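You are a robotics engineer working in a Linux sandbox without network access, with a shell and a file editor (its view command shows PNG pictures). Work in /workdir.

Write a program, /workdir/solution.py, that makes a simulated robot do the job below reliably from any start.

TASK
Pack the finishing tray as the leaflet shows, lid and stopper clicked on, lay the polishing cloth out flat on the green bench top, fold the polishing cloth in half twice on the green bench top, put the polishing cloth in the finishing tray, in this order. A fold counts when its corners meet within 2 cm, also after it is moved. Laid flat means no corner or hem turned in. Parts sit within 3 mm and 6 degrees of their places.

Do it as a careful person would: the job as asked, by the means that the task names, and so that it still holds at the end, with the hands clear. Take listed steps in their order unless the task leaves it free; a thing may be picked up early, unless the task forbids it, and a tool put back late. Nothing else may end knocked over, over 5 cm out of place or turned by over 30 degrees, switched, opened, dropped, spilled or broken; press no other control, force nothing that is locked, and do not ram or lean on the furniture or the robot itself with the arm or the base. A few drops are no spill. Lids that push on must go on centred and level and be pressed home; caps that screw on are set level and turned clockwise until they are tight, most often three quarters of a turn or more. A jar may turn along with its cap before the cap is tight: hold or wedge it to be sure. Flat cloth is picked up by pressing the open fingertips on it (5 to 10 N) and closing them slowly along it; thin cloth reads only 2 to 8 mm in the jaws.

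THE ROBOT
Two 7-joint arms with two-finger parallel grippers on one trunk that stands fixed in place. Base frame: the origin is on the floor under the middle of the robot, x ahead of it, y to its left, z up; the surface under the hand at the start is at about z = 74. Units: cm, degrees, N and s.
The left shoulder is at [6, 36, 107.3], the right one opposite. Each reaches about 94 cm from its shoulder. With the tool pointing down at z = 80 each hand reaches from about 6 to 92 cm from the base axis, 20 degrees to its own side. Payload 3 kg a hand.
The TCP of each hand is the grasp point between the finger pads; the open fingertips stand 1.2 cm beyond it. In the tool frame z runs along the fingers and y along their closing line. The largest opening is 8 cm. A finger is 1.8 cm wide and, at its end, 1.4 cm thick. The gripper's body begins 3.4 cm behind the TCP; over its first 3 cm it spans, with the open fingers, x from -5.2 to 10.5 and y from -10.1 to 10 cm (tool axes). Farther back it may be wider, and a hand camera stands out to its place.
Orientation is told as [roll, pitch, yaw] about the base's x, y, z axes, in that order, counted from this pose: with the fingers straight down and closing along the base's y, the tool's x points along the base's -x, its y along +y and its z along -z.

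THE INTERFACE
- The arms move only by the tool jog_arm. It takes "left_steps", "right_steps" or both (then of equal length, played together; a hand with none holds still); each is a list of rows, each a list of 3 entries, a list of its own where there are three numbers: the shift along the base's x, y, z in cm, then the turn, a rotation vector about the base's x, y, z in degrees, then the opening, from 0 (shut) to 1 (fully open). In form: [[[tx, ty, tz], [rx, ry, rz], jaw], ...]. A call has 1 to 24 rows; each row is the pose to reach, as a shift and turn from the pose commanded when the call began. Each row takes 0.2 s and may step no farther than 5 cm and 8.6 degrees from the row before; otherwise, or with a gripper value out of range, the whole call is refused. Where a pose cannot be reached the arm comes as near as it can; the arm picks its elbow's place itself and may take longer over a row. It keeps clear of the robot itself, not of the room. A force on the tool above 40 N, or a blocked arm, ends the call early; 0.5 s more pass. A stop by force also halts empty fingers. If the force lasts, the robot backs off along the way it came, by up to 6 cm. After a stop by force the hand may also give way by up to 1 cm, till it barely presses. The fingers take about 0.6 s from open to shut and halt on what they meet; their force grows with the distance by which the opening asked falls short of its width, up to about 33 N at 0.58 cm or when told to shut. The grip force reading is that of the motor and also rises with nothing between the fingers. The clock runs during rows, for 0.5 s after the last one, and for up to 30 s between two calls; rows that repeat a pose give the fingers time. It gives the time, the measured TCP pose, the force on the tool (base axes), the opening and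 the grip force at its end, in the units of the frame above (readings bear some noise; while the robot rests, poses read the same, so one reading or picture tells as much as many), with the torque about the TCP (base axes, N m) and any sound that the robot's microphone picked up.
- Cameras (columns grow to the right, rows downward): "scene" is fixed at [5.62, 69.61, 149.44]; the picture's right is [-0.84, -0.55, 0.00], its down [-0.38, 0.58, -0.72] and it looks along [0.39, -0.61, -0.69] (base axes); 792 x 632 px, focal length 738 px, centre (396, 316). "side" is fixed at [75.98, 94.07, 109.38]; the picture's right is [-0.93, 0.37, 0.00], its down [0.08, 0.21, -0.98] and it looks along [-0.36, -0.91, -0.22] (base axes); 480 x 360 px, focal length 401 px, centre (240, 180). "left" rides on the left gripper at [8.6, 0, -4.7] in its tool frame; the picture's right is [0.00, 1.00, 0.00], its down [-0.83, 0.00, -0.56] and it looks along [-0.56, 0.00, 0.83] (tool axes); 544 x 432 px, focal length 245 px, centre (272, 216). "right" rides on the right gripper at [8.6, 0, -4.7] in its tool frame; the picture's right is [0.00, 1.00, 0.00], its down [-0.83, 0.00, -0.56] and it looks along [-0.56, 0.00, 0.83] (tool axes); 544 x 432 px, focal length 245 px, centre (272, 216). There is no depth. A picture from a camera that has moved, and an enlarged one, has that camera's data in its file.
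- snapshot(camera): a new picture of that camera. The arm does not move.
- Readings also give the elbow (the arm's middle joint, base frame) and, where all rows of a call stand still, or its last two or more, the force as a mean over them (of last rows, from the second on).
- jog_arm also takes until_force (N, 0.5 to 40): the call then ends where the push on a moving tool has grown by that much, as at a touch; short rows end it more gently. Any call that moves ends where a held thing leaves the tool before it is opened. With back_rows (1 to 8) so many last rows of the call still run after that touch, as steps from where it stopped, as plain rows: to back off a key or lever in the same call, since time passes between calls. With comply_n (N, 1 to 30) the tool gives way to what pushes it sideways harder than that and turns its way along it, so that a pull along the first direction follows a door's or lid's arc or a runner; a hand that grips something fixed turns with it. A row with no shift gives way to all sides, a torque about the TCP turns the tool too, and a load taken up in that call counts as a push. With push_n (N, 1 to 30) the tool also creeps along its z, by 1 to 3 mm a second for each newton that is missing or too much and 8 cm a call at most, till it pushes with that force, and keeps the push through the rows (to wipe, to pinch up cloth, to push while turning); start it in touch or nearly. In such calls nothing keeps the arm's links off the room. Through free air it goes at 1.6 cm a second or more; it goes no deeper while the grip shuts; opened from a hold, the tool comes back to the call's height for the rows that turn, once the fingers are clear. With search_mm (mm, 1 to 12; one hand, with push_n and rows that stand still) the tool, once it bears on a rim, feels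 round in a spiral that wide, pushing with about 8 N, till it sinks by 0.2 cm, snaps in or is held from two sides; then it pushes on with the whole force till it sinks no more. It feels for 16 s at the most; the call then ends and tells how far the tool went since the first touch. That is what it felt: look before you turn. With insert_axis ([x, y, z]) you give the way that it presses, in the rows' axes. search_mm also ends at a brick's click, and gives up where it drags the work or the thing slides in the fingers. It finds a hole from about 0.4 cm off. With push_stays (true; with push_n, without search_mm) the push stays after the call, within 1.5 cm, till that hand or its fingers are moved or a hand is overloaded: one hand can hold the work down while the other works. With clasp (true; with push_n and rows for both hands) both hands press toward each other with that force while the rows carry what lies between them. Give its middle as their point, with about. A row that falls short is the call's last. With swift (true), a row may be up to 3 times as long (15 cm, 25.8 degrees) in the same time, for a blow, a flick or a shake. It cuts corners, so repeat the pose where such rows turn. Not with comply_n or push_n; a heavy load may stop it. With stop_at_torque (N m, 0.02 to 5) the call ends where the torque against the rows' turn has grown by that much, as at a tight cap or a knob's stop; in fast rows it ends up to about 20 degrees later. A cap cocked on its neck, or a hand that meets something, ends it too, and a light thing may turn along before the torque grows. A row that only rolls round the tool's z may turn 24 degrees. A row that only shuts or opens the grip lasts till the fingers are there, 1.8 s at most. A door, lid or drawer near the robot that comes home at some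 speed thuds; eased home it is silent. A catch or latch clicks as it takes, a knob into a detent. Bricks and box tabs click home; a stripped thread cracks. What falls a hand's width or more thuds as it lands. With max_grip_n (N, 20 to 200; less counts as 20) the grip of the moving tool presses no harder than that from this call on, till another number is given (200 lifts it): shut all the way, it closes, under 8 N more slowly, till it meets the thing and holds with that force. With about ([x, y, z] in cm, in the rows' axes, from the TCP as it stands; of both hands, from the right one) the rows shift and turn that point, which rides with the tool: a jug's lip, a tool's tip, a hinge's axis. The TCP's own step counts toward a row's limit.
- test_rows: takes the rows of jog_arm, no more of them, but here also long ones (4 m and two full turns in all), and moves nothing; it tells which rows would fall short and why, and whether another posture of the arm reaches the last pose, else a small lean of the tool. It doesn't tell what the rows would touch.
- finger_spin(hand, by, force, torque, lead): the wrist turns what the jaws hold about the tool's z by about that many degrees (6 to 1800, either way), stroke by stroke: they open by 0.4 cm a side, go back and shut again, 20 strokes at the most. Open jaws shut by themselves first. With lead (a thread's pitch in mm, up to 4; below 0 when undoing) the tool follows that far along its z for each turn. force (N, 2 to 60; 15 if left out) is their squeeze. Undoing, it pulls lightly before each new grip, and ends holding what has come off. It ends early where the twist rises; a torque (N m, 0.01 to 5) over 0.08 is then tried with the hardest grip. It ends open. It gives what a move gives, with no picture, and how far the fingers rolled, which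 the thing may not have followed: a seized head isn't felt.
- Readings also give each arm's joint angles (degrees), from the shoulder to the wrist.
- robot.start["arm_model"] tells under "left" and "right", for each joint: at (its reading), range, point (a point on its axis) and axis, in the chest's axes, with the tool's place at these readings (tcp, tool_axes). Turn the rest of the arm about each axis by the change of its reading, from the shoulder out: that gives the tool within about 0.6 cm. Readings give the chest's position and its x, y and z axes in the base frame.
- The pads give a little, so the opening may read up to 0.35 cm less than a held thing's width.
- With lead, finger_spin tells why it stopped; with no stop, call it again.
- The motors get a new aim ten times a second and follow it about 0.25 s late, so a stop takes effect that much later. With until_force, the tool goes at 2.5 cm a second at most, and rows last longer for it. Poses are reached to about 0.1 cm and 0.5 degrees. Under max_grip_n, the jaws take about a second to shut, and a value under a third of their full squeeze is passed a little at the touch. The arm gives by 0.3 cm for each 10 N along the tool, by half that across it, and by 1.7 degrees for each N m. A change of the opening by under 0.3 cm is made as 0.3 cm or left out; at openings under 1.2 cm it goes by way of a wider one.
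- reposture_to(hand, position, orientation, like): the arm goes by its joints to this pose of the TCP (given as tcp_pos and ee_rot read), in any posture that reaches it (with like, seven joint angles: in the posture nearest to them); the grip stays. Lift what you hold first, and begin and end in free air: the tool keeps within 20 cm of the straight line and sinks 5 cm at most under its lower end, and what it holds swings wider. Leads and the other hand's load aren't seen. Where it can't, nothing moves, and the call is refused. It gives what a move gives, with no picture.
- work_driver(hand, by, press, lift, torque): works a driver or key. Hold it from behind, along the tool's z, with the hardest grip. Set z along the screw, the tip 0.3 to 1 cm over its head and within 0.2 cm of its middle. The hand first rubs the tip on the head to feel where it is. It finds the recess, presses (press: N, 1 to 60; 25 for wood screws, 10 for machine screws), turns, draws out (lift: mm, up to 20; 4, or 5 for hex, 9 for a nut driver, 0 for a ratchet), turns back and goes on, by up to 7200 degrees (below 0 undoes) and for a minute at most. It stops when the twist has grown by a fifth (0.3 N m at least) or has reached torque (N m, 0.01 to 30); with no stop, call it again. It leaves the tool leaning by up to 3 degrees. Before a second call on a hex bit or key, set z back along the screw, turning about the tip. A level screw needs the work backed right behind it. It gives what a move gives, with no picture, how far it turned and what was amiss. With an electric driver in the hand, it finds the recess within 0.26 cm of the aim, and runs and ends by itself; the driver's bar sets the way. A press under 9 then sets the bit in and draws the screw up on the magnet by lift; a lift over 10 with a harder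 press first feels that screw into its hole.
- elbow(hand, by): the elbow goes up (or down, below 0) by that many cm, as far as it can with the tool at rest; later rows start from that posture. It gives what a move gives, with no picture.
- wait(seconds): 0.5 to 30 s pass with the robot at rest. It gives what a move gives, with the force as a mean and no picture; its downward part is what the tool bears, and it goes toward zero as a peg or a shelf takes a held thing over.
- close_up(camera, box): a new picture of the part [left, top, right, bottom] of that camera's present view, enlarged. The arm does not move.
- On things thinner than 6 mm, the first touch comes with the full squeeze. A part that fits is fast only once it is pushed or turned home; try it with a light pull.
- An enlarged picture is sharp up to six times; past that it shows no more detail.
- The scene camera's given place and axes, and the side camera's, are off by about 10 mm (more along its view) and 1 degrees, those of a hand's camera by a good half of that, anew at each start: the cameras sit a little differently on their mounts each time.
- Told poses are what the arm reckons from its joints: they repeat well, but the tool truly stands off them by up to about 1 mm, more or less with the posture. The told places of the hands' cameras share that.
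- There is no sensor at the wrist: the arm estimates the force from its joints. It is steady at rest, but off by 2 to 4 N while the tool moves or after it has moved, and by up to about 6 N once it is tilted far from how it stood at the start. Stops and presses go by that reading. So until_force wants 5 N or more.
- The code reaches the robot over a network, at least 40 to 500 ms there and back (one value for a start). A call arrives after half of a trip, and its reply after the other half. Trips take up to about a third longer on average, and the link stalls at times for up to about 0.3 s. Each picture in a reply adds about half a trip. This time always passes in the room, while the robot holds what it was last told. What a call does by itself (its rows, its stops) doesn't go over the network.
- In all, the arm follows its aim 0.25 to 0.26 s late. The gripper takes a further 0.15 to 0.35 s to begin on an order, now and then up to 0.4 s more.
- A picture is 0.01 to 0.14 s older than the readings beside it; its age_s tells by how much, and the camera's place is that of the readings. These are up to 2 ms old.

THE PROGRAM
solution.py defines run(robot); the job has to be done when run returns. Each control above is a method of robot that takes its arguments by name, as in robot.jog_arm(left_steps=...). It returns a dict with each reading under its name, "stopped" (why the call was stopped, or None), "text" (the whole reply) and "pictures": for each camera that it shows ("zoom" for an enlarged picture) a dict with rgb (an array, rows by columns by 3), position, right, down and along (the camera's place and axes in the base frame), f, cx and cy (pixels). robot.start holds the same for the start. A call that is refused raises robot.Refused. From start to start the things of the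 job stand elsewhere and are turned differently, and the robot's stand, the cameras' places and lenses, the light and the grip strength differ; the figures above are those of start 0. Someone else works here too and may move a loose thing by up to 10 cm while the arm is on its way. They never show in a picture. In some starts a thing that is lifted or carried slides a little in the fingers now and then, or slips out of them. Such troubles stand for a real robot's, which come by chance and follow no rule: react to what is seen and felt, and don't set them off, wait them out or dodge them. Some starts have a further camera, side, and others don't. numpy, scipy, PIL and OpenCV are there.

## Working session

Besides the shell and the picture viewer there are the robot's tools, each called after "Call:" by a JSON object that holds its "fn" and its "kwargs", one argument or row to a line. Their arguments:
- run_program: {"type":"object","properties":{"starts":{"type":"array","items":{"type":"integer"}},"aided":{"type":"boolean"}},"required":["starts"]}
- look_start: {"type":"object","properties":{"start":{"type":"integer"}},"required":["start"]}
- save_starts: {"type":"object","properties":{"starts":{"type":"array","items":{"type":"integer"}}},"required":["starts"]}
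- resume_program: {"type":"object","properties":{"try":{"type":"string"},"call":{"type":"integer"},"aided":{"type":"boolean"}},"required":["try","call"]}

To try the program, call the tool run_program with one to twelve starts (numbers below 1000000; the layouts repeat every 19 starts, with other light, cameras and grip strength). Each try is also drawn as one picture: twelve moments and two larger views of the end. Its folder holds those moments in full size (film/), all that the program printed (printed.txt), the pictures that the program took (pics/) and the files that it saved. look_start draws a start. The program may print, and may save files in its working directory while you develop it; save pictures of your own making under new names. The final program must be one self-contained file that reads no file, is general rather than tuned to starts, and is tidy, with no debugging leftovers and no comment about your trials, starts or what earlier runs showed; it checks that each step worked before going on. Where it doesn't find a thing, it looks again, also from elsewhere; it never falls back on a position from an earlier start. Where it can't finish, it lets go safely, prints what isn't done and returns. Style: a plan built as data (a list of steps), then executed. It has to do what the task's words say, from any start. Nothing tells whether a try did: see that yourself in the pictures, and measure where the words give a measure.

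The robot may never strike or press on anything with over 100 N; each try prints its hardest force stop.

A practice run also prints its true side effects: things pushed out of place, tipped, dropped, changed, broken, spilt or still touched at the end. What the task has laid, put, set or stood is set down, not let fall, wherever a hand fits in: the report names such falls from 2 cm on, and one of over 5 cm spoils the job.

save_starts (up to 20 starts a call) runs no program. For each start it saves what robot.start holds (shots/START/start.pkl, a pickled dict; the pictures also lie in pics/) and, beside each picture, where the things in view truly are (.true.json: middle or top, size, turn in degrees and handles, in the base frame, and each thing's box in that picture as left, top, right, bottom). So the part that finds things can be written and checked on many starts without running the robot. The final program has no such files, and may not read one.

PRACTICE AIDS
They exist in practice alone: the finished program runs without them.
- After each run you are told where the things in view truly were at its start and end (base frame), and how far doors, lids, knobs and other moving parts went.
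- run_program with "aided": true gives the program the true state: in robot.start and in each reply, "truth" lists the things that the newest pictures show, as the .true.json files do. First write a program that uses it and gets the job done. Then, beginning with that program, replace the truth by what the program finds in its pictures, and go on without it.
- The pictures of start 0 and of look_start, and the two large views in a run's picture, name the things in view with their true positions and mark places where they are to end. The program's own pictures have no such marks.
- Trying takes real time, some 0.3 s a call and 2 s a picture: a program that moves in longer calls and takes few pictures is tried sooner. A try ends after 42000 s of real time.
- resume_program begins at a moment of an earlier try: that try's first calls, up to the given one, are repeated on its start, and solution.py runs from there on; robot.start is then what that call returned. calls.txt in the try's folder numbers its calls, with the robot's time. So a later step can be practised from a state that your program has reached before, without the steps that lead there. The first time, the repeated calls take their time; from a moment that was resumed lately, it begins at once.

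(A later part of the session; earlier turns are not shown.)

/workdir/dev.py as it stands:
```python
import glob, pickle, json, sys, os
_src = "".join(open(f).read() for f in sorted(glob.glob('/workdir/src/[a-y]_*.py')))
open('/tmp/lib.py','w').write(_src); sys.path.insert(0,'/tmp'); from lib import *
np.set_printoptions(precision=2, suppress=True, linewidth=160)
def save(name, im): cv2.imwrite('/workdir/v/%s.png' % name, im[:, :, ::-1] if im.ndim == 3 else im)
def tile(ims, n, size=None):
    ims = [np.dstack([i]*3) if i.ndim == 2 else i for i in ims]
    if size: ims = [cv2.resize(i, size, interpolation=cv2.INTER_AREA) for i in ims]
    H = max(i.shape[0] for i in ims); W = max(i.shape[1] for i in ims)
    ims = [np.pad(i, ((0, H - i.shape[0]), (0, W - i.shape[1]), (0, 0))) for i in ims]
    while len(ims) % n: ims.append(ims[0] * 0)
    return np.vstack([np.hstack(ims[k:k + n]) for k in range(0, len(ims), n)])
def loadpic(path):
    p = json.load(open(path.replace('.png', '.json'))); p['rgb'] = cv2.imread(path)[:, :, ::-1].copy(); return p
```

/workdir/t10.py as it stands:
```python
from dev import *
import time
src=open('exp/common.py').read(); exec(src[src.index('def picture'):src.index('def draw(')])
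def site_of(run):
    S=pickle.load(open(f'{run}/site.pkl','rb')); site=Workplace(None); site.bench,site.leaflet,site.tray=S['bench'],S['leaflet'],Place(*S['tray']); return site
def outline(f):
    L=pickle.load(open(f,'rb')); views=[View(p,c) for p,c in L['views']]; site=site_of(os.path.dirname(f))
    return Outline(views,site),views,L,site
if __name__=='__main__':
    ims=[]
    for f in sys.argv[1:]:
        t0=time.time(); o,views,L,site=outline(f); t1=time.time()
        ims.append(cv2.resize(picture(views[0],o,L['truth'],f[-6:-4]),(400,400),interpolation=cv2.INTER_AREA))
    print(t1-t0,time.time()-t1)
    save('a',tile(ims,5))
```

```bash
cd /workdir && cat src/i_fold.py; cat exp/common.py; cat exp/f1.py; cat exp/s3.py; cat exp/s2.py
```

```text
# ---------------------------------------------------------------- folding the cloth

CREASE_INSIDE = 1.3
DRAG = 27.0


class Folder(ClothHands):
    """Folds the flat cloth along lifted creases and draws it into the tray."""

    def crease(self, outline, ends, way, landing, opening, pitch):
        """Pinch a ridge between the left and the right hand's end, lift it, and lay both halves down behind it."""
        rig, line, poses = self.rig, unit(ends[0] - ends[1]), {}
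        for h in HANDS:
            axes = tool(bearing(-SIDE[h] * line), pitch)
            spot = outline.rim(np.mean(ends, 0), SIDE[h] * line) - CREASE_INSIDE * SIDE[h] * line
            poses[h] = (at(spot, BENCH_Z + 0.1 + tip_height(axes)), axes)
        if not self.pinch({h: Pinch(0.0, *pose) for h, pose in poses.items()}, opening):
            self.release()
            raise Trouble("the crease could not be pinched up")
        centre, spin = (poses["left"][0] + poses["right"][0]) / 2, turn(UP, wrap(bearing(way) + 90 - bearing(line), 180))
        hang = CLOTH_SIDE / 2 - opening / 2

        def path(profile, jaw=None):
            legs = {h: [at(landing - back * way, position[2] + height) + spin @ at(position - centre, 0)
                        for back, height in profile] for h, (position, _) in poses.items()}
            pole = at(across(way), 0)
            return {h: [(p, turn(pole, self.lean(h, p, spin @ poses[h][1], pole)) @ spin @ poses[h][1], jaw) for p in legs[h]]
                    for h in HANDS}

        rig.follow({h: [(poses[h][0] + UP * (hang - 2), None, None)] + path([(DRAG, hang + 2)])[h] for h in HANDS}, step=2.0)
        rig.call("wait", seconds=1.0)
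        rel(rig, "hang", picture=True)
        rig.follow(path([(DRAG - 2, hang + 0.5), (DRAG - 12, hang - 3.5), (DRAG - 18, hang / 2 - 1), (2, 1.2), (0, 0.6)]), step=1.6)
        rel(rig, "end")
        rig.follow(path([(-1.2, 0.6)] * 3, 2.6 / FULL_OPEN), step=0.4)
        rig.follow(path([(-1.2, 9)]), step=1.5)
        self.where = landing - 7 * way

    def fold_once(self, opening=4.3):
        outline = self.outline
        corners, bay = outline.quad(), self.site.tray.point(CLOTH_BAY)
        self.crease(outline, [corners[[2, 3]].mean(0), corners[[0, 1]].mean(0)], np.array([1.0, 0.0]),
                    np.array([bay[0] + 6.5, self.middle[1]]), opening, 0.0)
        return self.look("fold1")

    def fold_again(self, opening=5.6):
        outline = self.outline
        corners, bay = outline.quad(), self.site.tray.point(CLOTH_BAY)
        self.crease(outline, [corners[[1, 2]].mean(0), corners[[0, 3]].mean(0)], np.array([0.0, -1.0]),
                    np.array([bay[0], self.middle[1] - 12]), opening, -15.0)
        return self.look("fold2")

    def stow(self, inside=1.5, z=0.9, w=7.0):
        outline = self.outline
        rig, site, way = self.rig, self.site, np.array([0.0, -1.0])
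        site.park("left")
        bay = site.tray.point(CLOTH_BAY, BAY_FLOOR + TIP)
        grip = at(outline.rim(outline.centre, way) - inside * way, BENCH_Z + TIP + z)
        site.travel("right", grip + UP * 5, tool(), w / FULL_OPEN)
        rig.move("right", grip, step=1.0)
        rig.follow({"right": [(None, None, j) for j in list(np.linspace(w / 8, 0, 10)[1:]) + [0, 0]]})
        rel(rig, "shut %.2f" % rig.width("right"))
        rig.follow({"right": [(grip + [0, -2, 1], None, None), (bay + [0, 16, 4.5], None, None), (bay + [0, 6, 4.0], None, None)]}, step=1.5)
        rig.follow({"right": [(bay + [0, -4, 2.5], None, None), (bay + [0, -6.5, 1.0], None, None)]}, step=1.5)
        self.release(["right"], opening=3.0)
        rig.move("right", bay + [3, 0, 20], tool(0, 20), 1.0)
        keep(rig, rig.close_look("right", bay, 13), "in")
        rel(rig, "in", "right")


import pickle, time, os, traceback
np.set_printoptions(precision=2, suppress=True, linewidth=200)
def truth(rig, name):
    for t in getattr(rig, "last_truth", [])[::-1]:
        if t["name"] == name and "centre" in t: return {k: v for k, v in t.items() if k not in ("name", "box", "size", "corners")}
_call = Rig.call
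def _logged(self, name, **a):
    t0 = time.time()
    r = _call(self, name, **a)
    self.n = getattr(self, "n", 0) + 1
    if "truth" in r:
        old = getattr(self, "last_truth", list(self.robot.start.get("truth", [])))
        self.last_truth = list({(t["name"], "top" in t): t for t in old + r["truth"]}.values())
    if name not in ("snapshot", "close_up", "test_rows"):
        hs = [h for h in HANDS if h + "_steps" in a or a.get("hand") == h] or HANDS
        extra = {k[:25]: v for k, v in r.items() if not k.startswith(("left", "right", "chest", "stop")) and k not in ("text", "truth", "pictures", "time_s")}
        log("#%d %s t=%.0f (%.0fs)" % (self.n, name.replace("jog_arm", ""), r.get("time_s", 0), time.time() - t0),
              *["%s %s %s w%.2f F%s e%.0f" % (h[0], r[h + "_tcp_pos"], [round(v) for v in r[h + "_ee_rot"]], r[h + "_grip_width"], r[h + "_wrist_force"], lean(self, h)) for h in hs],
              (r["stopped"] or "").replace("the force on the tool changed by as much as", "TOUCH")[:75], extra or "")
    return r
Rig.call = _logged
def lean(rig, h):
    wrist = rig.pos(h) - 20.7 * rig.axes(h)[:, 2] - SHOULDER[h]
    return SIDE[h] * (np.array(rig.state[h + "_elbow"]) - SHOULDER[h])[:2] @ across(unit(wrist[:2]))
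def dump(name, obj):
    pickle.dump(obj, open(name + ".pkl", "wb"))
def raw(view):
    return dict(rgb=view.rgb, f=view.f, cx=view.centre[0] + .5, cy=view.centre[1] + .5, position=view.told_pos,
                right=view.told_axes[:, 0], down=view.told_axes[:, 1], along=view.told_axes[:, 2])
_logf = open("log.txt", "a")
def log(*a):
    print(*a, file=_logf, flush=True)
def save_site(site):
    rig = site.rig
    dump("site", dict(corr=rig.correction, gain=rig.gain, bench=site.bench, leaflet=site.leaflet, tray=(site.tray.foot, site.tray.yaw), n=rig.n, lens=rig.lens, side="side" in rig.robot.start["pictures"]))
def resume(robot, folder, packed=PARTS):
    S = pickle.load(open("/workdir/runs/%s/site.pkl" % folder, "rb"))
    r = robot.wait(seconds=0.5)
    L = {h: (v["f"], v["centre"]) if isinstance(v, dict) else v for h, v in S["lens"].items()}
    r["pictures"] = {h: dict(f=L[h][0], cx=L[h][1][0], cy=L[h][1][1]) for h in HANDS}
    if S.get("side", True): r["pictures"]["side"] = None
    robot.start = r
    rig = Rig(robot); rig.last_truth = r.get("truth", []); rig.n = 1
    for h in HANDS:
        if rig.width(h) < 1.5: rig.jaw[h] = 0.0
    rig.correction, rig.gain = S["corr"], S["gain"]
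    site = Workplace(rig); site.bench, site.leaflet, site.tray = S["bench"], S["leaflet"], Place(*S["tray"])
    pk = Packer(site); pk.packed = list(packed)
    for p in packed: site.places[p] = pk.home(p)
    dump("site", S)
    return rig, site, pk
def shot(rig, im):
    rig.shots = getattr(rig, "shots", 0) + 1
    cv2.imwrite("shot_%02d.png" % rig.shots, im[:, :, ::-1])
def picture(view, o, t, tag):
    g = Grid(o.centre - 26, o.centre + 26, 0.1); im = view.sample(view.rgb, g.points(74.1)).copy()
    P = lambda p: tuple(int(v) for v in g.cells(p)[::-1])
    for p, r in zip(o.edge, o.raised): cv2.circle(im, P(p), 1, (0, 255, 255) if r < LOW else (255, 0, 255), -1)
    for an in o.anchors(): cv2.circle(im, P(an.point - 0.8 * an.inward), int(3 + 4 * an.corner), (0, 255, 0) if an.hem > .5 else (255, 255, 255), -1)
    if t:
        for k, p in enumerate(t["own_corners"]):
            cv2.circle(im, P(np.array(p)), 7, (255, 0, 0), 2 if p[2] < 74.4 else -1)
        tag += " %.2f" % t["lies_open"]
    cv2.putText(im, tag + " A%.2f" % o.openness, (5, 26), 0, 0.9, (255, 255, 255), 2)
    return im
def draw(rig, view, o, tag):
    shot(rig, picture(view, o, truth(rig, "polishing cloth"), tag)); rig.marked = rig.shots
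def cloth_line(rig, tag):
    t = truth(rig, "polishing cloth")
    if t is None: return log("CLOTH #%d" % rig.n, tag)
    C = np.array(t["own_corners"]); D = sorted(np.linalg.norm(a - b) for i, a in enumerate(C) for b in C[:i])
    log("CLOTH #%d" % rig.n, tag, " ".join("%.1f,%.1f,%.1f" % (c[0], c[1], c[2] - 74) for c in C), "| pairs %.1f %.1f" % tuple(D[:2]) if D[-1] > 15 else "| spread %.1f" % D[-1], "top %.1f open %.2f" % (t["top_z"] - 74, t["lies_open"]))
_tag = [""]
def tag(t): _tag[0] = t; log("move", t)
def note(rig, views, o):
    tag = _tag[0]; _tag[0] = ""
    rig.looks = getattr(rig, "looks", 0) + 1
    q = o.quad(); cloth_line(rig, "look%d %s A%.2f slack %.1f ext %s" % (rig.looks, tag, o.openness, o.slack(), extent(o.edge).round(1)))
    dump("look_%02d" % rig.looks, dict(views=[(raw(v), rig.correction[h]) for v, h in zip(views, HANDS * 2)], truth=truth(rig, "polishing cloth"), tag=tag))
    draw(rig, views[0], o, "%d %s" % (rig.looks, tag)); rig.last_o = o
def mark(rig, poses):
    poses = {h: (p.position, p.axes) for h, p in poses.items()}
    log("poses", [(h, np.round(p, 1), round(yaw_of(h, a)), np.round(a[:, 2], 2)) for h, (p, a) in poses.items()])
    if not hasattr(rig, "last_o"): return
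    f = "shot_%02d.png" % rig.marked; im = cv2.imread(f); g = Grid(rig.last_o.centre - 26, rig.last_o.centre + 26, 0.1)
    for p, a in poses.values():
        ends = [tuple(int(v) for v in g.cells(p + s * 2.3 * a[:, 1])[::-1]) for s in (1, -1)]
        cv2.line(im, *ends, (255, 0, 0), 4)
    cv2.imwrite(f, im)
def variant():
    f = "/workdir/variant.txt"; k = int(open(f).read()); open(f, "w").write(str(k + 1)); return k
def keep(rig, view, tag=""):
    im = view.rgb.copy(); t = truth(rig, "polishing cloth")
    for k, p in enumerate(t["own_corners"] if t else []):
        q = view.project(p).astype(int); cv2.circle(im, (int(q[0]), int(q[1])), 6, (255, 0, 0), 2)
    im = cv2.resize(im, (521, 521), interpolation=cv2.INTER_AREA)
    cv2.putText(im, tag, (5, 28), 0, 0.9, (255, 255, 255), 2)
    shot(rig, im)
def rel(rig, tag, cam=None, picture=False):
    if not getattr(rig, "last_truth", None): return
    view = rig.look(cam or ("side" if "side" in rig.robot.start["pictures"] else "scene"))
    cloth_line(rig, tag)
def in_hand(pk, tag):
    rig = pk.rig; h = pk.grasp.hand
    if not getattr(rig, "last_truth", None): return
    t = truth(rig, pk.part.name)
    mid = pk.offset + pk.attitude[:, 2] * pk.part.height / 2
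    log("inhand", tag, pk.part.name, ((np.array(t["centre"]) - rig.pos(h)) @ rig.axes(h) - mid).round(2), "tilt", t["tilt"], "w", rig.width(h))
def pack_all(site, pk, parts=PARTS):
    for part in parts:
        for _ in range(4):
            try:
                pk.pack(part); break
            except Trouble as e:
                print(e); log("TROUBLE", e)
                try: pk.put_aside()
                except Trouble as e2: log("TROUBLE2", e2)
        else: return False
    return True
def zoom(rig, point, tag, cam="scene", half=18):
    v = rig.look(cam); c = v.project(point); r = half * v.f / np.linalg.norm(v.pos - point)
    box = [int(x) for x in (c[0] - r, c[1] - r * .8, c[0] + r, c[1] + r * .8)]
    im = rig.call("close_up", camera=cam, box=box)["pictures"]["zoom"]["rgb"]
    im = cv2.resize(im, (521, 521), interpolation=cv2.INTER_AREA); cv2.putText(im, tag, (5, 28), 0, 0.9, (255, 255, 255), 2); shot(rig, im)
def run(robot):
    rig = Rig(robot); rig.last_truth = robot.start.get("truth", [])
    site = Workplace(rig); pk = Packer(site)
    try:
        site.survey(); save_site(site)
        ok = pack_all(site, pk); save_site(site); print("packed", ok, rig.n); log("PACKED", ok, rig.n)
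        if not ok: return
        ch = Folder(site)
        ch.spread(10); print("flat", rig.n)
        ch.fold_once(); ch.fold_again(); ch.stow()
    except Exception as e:
        print(traceback.format_exc()[-400:]); log("FAILED", repr(e))
def crease(self, outline, ends, way, landing, wn=5.6, wf=5.6, force=10, drift=0.0, inset=1.3, shift=0.0, rows=15, high=0.6, slow=False):
    rig, line, poses, pins = self.rig, unit(ends[0] - ends[1]), {}, {}
    for h in HANDS:
        near = h == "right"
        axes = tool(bearing(-SIDE[h] * line), -15.0)
        spot = outline.rim(np.mean(ends, 0), SIDE[h] * line) - (inset if near else 1.3) * SIDE[h] * line
        poses[h] = (at(spot, BENCH_Z + 0.1 + tip_height(axes)), axes)
        pins[h] = Pinch(0.0, poses[h][0] - shift * at(way, 0), axes, wn if near else wf, 0, drift * at(way, 0))
    if slow:
        press = self.press
        self.press = lambda strokes, f: press({h: [(0 * s, w) for s, w in st] for h, st in strokes.items()}, f)
    self.pinch(pins, force, rows)
    centre, spin = (poses["left"][0] + poses["right"][0]) / 2, turn(UP, wrap(bearing(way) + 90 - bearing(line), 180))
    hang = CLOTH_SIDE / 2 - 2.0
    pole = at(across(way), 0)
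    def path(profile, jaw=None, roll=0):
        legs = {h: [at(landing - back * way, position[2] + height) + spin @ at(position - centre, 0)
                    for back, height in profile] for h, (position, _) in poses.items()}
        return {h: [(p, turn(pole, roll or self.lean(h, p, spin @ poses[h][1], pole)) @ spin @ poses[h][1], jaw) for p in legs[h]]
                for h in HANDS}
    rig.follow({h: [(poses[h][0] + UP * (hang - 2), None, None)] + path([(DRAG, hang + 2)])[h] for h in HANDS}, step=2.0)
    rig.call("wait", seconds=1.0)
    rel(rig, "hang")
    rig.follow(path([(DRAG - 2, hang + 0.5), (DRAG - 12, hang - 3.5), (DRAG - 18, hang / 2 - 1), (2, high + 0.6), (0, high)]), step=1.6)
    c = [path([(-1.5 * s, high)], 3.0 * s / 8) for s in (.25, .5, .75, 1, 1, 1, 1)]
    rig.follow({h: [x[h][0] for x in c] for h in HANDS})
    rig.follow(path([(-1.5, 9)]), step=1.5)
    self.where = landing - 7 * way
    rel(rig, "free"); zoom(rig, at(landing - 7 * way, 76), "free", "side", 12)
def run(robot):
    rig, site, pk = resume(robot, "006_start0")
    ch = Folder(site); ch.where = np.array([43., 0]); o = ch.look("fold1")
    V = eval(open("/workdir/variants.txt").read()); v = V[variant() % len(V)]; log("variant", v)
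    corners, bay = o.quad(), site.tray.point(CLOTH_BAY)
    crease(ch, o, [corners[[1, 2]].mean(0), corners[[0, 3]].mean(0)], np.array([0.0, -1.0]), np.array([bay[0], ch.middle[1] - 12]), **v)
def sweep(ch, h, edge, out, d, w, roll, force, yaw):
    """inner finger stays d inside the edge"""
    rig = ch.rig; out3 = at(out, 0)
    axes = turn(np.cross(UP, out3), roll) @ tool(yaw)
    spot = at(edge - (d - w / 2) * out, 74.05 + finger_drop(axes, w))
    ch.approach({h: Pinch(0, spot, axes, w)})
    tare = rig.force(h)[2]
    rig.move(h, spot + UP * 0.05, axes, step=0.3, until_force=6.0)
    p = rig.pos(h); n = int(w / 0.3)
    ws = np.r_[[w] * 3, np.linspace(w, 0, n + 1)[1:], 0, 0]; lag = np.r_[w, ws[:-1]]
    rig.follow({h: [(p - out3 * (w - l) / 2 * 0.93, None, x / 8) for x, l in zip(ws, lag)]}, push_n=force + tare)
    rel(rig, "swept %.2f" % rig.width(h))
def run(robot):
    rig, site, pk = resume(robot, "006_start0")
    ch = Folder(site); ch.where = np.array([43., -8]); o = ch.look("fold2")
    mode, d, w, roll = [("spine", 3.0, 4.6, 3), ("open", 3.6, 4.6, 4)][variant() % 2]
    print(mode, d, w, roll)
    site.park("left"); h = "right"
    bay = site.tray.point(CLOTH_BAY, BAY_FLOOR + TIP)
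    out = np.array([0, -1.0 if mode == "spine" else 1.0])
    sweep(ch, h, o.rim(o.centre, out), out, d, w, roll, 6.0, 0)
    g = rig.pos(h); zoom(rig, g + [0, -3 * out[1], 0], "swept", "side", 12)
    if mode == "spine":
        rig.follow({h: [(g + [0, -2, 2], tool(), None), (bay + [0, 16, 4.5], None, None)]}, step=1.5); rel(rig, "before rim")
        rig.follow({h: [(bay + [0, 4, 4.0], None, None), (bay + [0, -3, 2.5], None, None), (bay + [0, -6.0, 0.8], None, None)]}, step=1.5)
    else:
        rig.follow({h: [(g + [0, -5, 9], tool(), None), (g + [0, -12, 18], None, None), (bay + [0, -9, 17.5], None, None)]}, step=2.0); rel(rig, "over")
        zoom(rig, bay + [0, -9, 8], "over")
        rig.follow({h: [(bay + [0, -8.5, 13.5], None, None), (bay + [0, -4, 11.5], None, None), (bay + [0, 1.5, 7], None, None), (bay + [0, 5.0, 2], None, None), (bay + [0, 5.6, 0.8], None, None)]}, step=1.2)
    rel(rig, "down"); p = rig.pos(h)
    rig.follow({h: [(p + at(out, 0) * x / 2, None, x / 8) for x in (1, 2, 3, 3, 3)] + [(p + at(out, 0) * 1.5 + UP * 6, None, None)]}, step=1.5)
    rig.move("right", bay + [3, 0, 20], tool(0, 20), 1.0)
    keep(rig, rig.close_look("right", bay, 13), "in")
    rel(rig, "in", "right"); zoom(rig, bay, "in")
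```

View /workdir/start0/pics/000_scene.png

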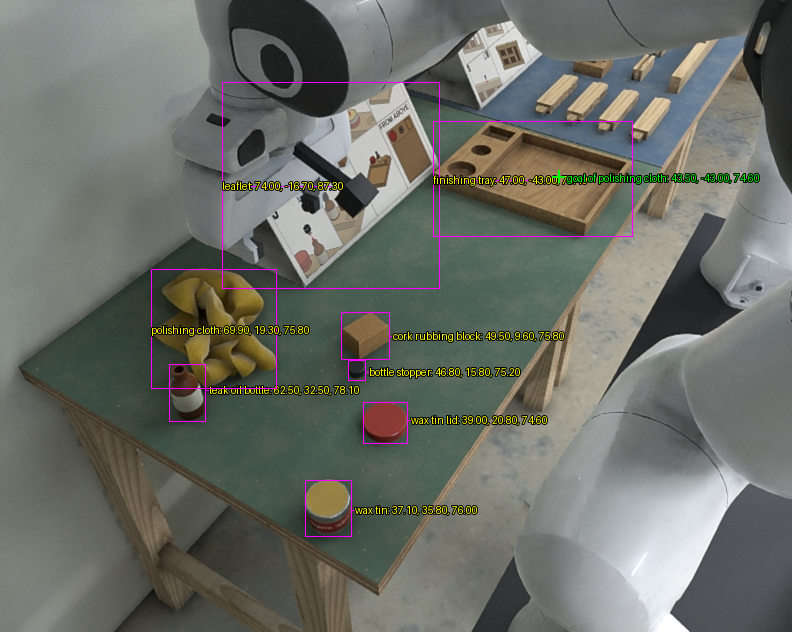

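```bash
cd /workdir && cat show.sh sheet.py t11.py; cat variants.txt; ls runs | tail -15; ls shots; cat runs/064_start0/log.txt | tail -40
```

```text
#!/bin/bash
# usage: show.sh N COLS WIDTH [regex] -> cloth lines and sheet of the newest N runs
cd /workdir; R=$(ls runs | tail -$1); for r in $R; do echo "== $r"; grep -E "${4:-CLOTH|^variant|^pinch|limit|FAILED|TROUBLE}" runs/$r/log.txt | cut -c1-190; done; python3 sheet.py $2 $3 $R
from dev import *
n=int(sys.argv[1]); w=int(sys.argv[2])
fs=[f for a in sys.argv[3:] for f in sorted(glob.glob(a if '.png' in a else f'runs/{a}/shot_*.png'))]
ims=[cv2.imread(f)[:,:,::-1] for f in fs]
save('a',tile([cv2.resize(i,(w,int(w*i.shape[0]/i.shape[1])),interpolation=cv2.INTER_AREA) for i in ims],n))
from t10 import *
ims=[]
for f in sys.argv[1:]:
    o,views,L,site=outline(f); ch=ClothHands(site); ch.outline=o
    t0=time.time(); l=ch.best_lift(False)
    im=picture(views[0],o,L['truth'],f[-6:-4]+(' %d %.0f'%(l.way,l.cost) if l else '')); g=Grid(o.centre-26,o.centre+26,0.1)
    if l:
        print(f[-19:],round(time.time()-t0,1),round(l.cost,1),'way',l.way,'spin',round(l.spin),l.whole,[(round(yaw_of(h,p.axes)),round(np.degrees(np.arccos(-p.axes[2,2]))),round(stretch(h,p.position,p.axes))) for h,p in l.pinches.items()])
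        for h,p in l.pinches.items():
            for s in (1,-1):
                q=np.array([g.cells(p.position[:2]+TIP*p.axes[:2,2]+x*unit(p.axes[:2,0])+s*y*p.axes[:2,1])[::-1] for x,y in ((-.9,2.1),(.9,2.1),(.9,3.5),(-.9,3.5))]).astype(np.int32)
                cv2.fillConvexPoly(im,q,(0,0,255) if h=='left' else (0,0,0))
    else: print(f[-19:],'none')
    ims.append(cv2.resize(im,(300,300),interpolation=cv2.INTER_AREA))
save('a',tile(ims,6))
[dict(drift=0.45, shift=2.2), dict(inset=0.6), dict(drift=0.45, shift=1.65, wf=4.4, wn=4.4, inset=0.9), dict(drift=0.45, shift=2.2, inset=0.9, force=6)]
050_start0
051_start0
052_start0
053_start0
054_start0
055_start0
056_start0
057_start0
058_start0
059_start0
060_start0
061_start0
062_start0
063_start0
064_start0
0
1
10
11
12
13
14
15
16
17
18
2
3
4
5
6
7
8
9
#2  t=626 (1s) l [49.27, 17.98, 111.62] [0, 21, 0] w8.00 F[0.5, 1.3, -1.2] e8 r [49.27, -17.84, 111.69] [0, 21, 0] w7.96 F[-1.1, 1.2, 1.1] e-0  
#5  t=628 (1s) l [33.83, 17.99, 112.44] [0, -2, 0] w8.00 F[0.5, -0.6, 0.5] e18 r [33.77, -18.15, 112.49] [0, -2, 0] w7.96 F[-0.2, 1.0, -0.8] e-6  
CLOTH #7 look1 fold1 A550 sides [16.3 32.3 16.3 32.8] 35.1,-16.2,0.4 35.2,16.8,0.2 35.2,17.0,0.1 35.2,-16.8,0.1 | pairs 0.2 0.7 top 0.8 open 0.52
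variant {'drift': 0.45, 'shift': 2.2, 'inset': 0.9, 'force': 6}
poses [('left', array([50.1,  2.1, 75.5]), -180, array([-0.26,  0.  , -0.97])), ('right', array([36. ,  2.2, 75.5]), 0, array([ 0.26, -0.  , -0.97]))]
#8  t=634 (3s) l [42.05, 11.86, 105.3] [-1, -10, -112] w5.52 F[0.9, 0.4, -0.4] e27 r [33.28, -9.15, 105.33] [0, -10, 0] w5.60 F[-0.3, 1.2, 2.0] e-9  
#9  t=638 (3s) l [50.02, 2.14, 85.1] [0, -15, 180] w5.52 F[-0.1, 1.4, -2.1] e25 r [35.99, 2.18, 85.06] [0, -15, 0] w5.60 F[-1.2, -0.3, 0.3] e9  
#10  t=640 (1s) l [49.97, 2.07, 76.9] [0, -15, -180] w5.52 F[-0.3, 1.0, -0.4] e25 r [36.01, 2.22, 76.97] [0, -15, 0] w5.60 F[-1.2, -0.7, 1.3] e12  
#11  t=642 (2s) l [50.19, 2.16, 75.61] [0, -15, -180] w5.52 F[-0.5, 0.6, -0.5] e25  
#12  t=644 (5s) r [36.02, 2.27, 75.64] [0, -15, 0] w5.60 F[0.0, -0.7, 2.5] e13 stopped in row 5 (right hand): TOUCH was asked; the commanded pose now lies 
#13  t=649 (19s) l [50.13, -0.27, 75.56] [0, -15, -180] w0.24 F[-0.1, 3.4, 6.4] e24 r [36.06, -0.27, 75.64] [0, -15, 0] w0.36 F[-0.5, 1.5, 4.9] e11  
pinch left stretch 54 tare -0.4 z 0.07 w 0.24  right stretch 37 tare 1.3 z 0.15 w 0.36 
#14  t=650 (4s) l [50.05, -0.29, 77.75] [0, -15, -180] w0.24 F[-0.5, 1.6, -0.3] e24 r [36.04, -0.3, 77.97] [0, -15, 0] w0.36 F[0.2, 0.6, -0.2] e8  
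CLOTH #15 pinched [0.24, 0.36] 34.9,-16.0,0.4 34.9,12.2,0.2 34.8,12.4,0.1 34.9,-16.5,0.1 | pairs 0.2 0.6 top 4.3 open 0.46
#16  t=654 (11s) l [50.52, 14.92, 92.16] [0, -15, 180] w0.24 F[-0.3, 0.4, -1.2] e27 r [36.51, 15.02, 92.12] [0, -15, 0] w0.36 F[-0.7, -1.0, 1.0] e7  
#17 wait t=655 (4s) l [50.54, 14.92, 92.15] [0, -15, 180] w0.24 F[-0.7, 0.6, -0.9] e27 r [36.47, 15.03, 92.17] [0, -15, 0] w0.36 F[0.0, -0.2, 0.8] e7  
CLOTH #18 hang 35.7,13.6,0.4 35.5,16.2,4.0 35.4,16.2,3.3 35.6,14.8,0.1 | spread 4.4 top 18.5 open 0.06
#19  t=662 (24s) l [50.61, -11.99, 76.2] [0, -15, 180] w0.28 F[-0.8, 0.8, 1.4] e18 r [36.49, -11.93, 76.1] [0, -15, 0] w0.40 F[-0.2, 0.9, 3.7] e-7  
#20  t=663 (8s) l [50.54, -13.57, 76.03] [0, -15, -180] w2.96 F[0.4, 1.0, -0.5] e18 r [36.51, -13.47, 76.03] [0, -15, 0] w3.00 F[-1.1, 2.0, 0.2] e-8  
#21  t=665 (3s) l [50.56, -13.48, 84.46] [0, -15, 180] w2.96 F[-0.9, 0.2, -1.6] e18 r [36.47, -13.5, 84.5] [0, -15, 0] w3.00 F[0.7, -0.5, 1.0] e-0  
CLOTH #22 free 35.3,3.3,0.1 35.3,0.8,0.4 35.2,1.1,0.3 35.6,4.2,0.2 | spread 3.4 top 1.6 open 0.27
```

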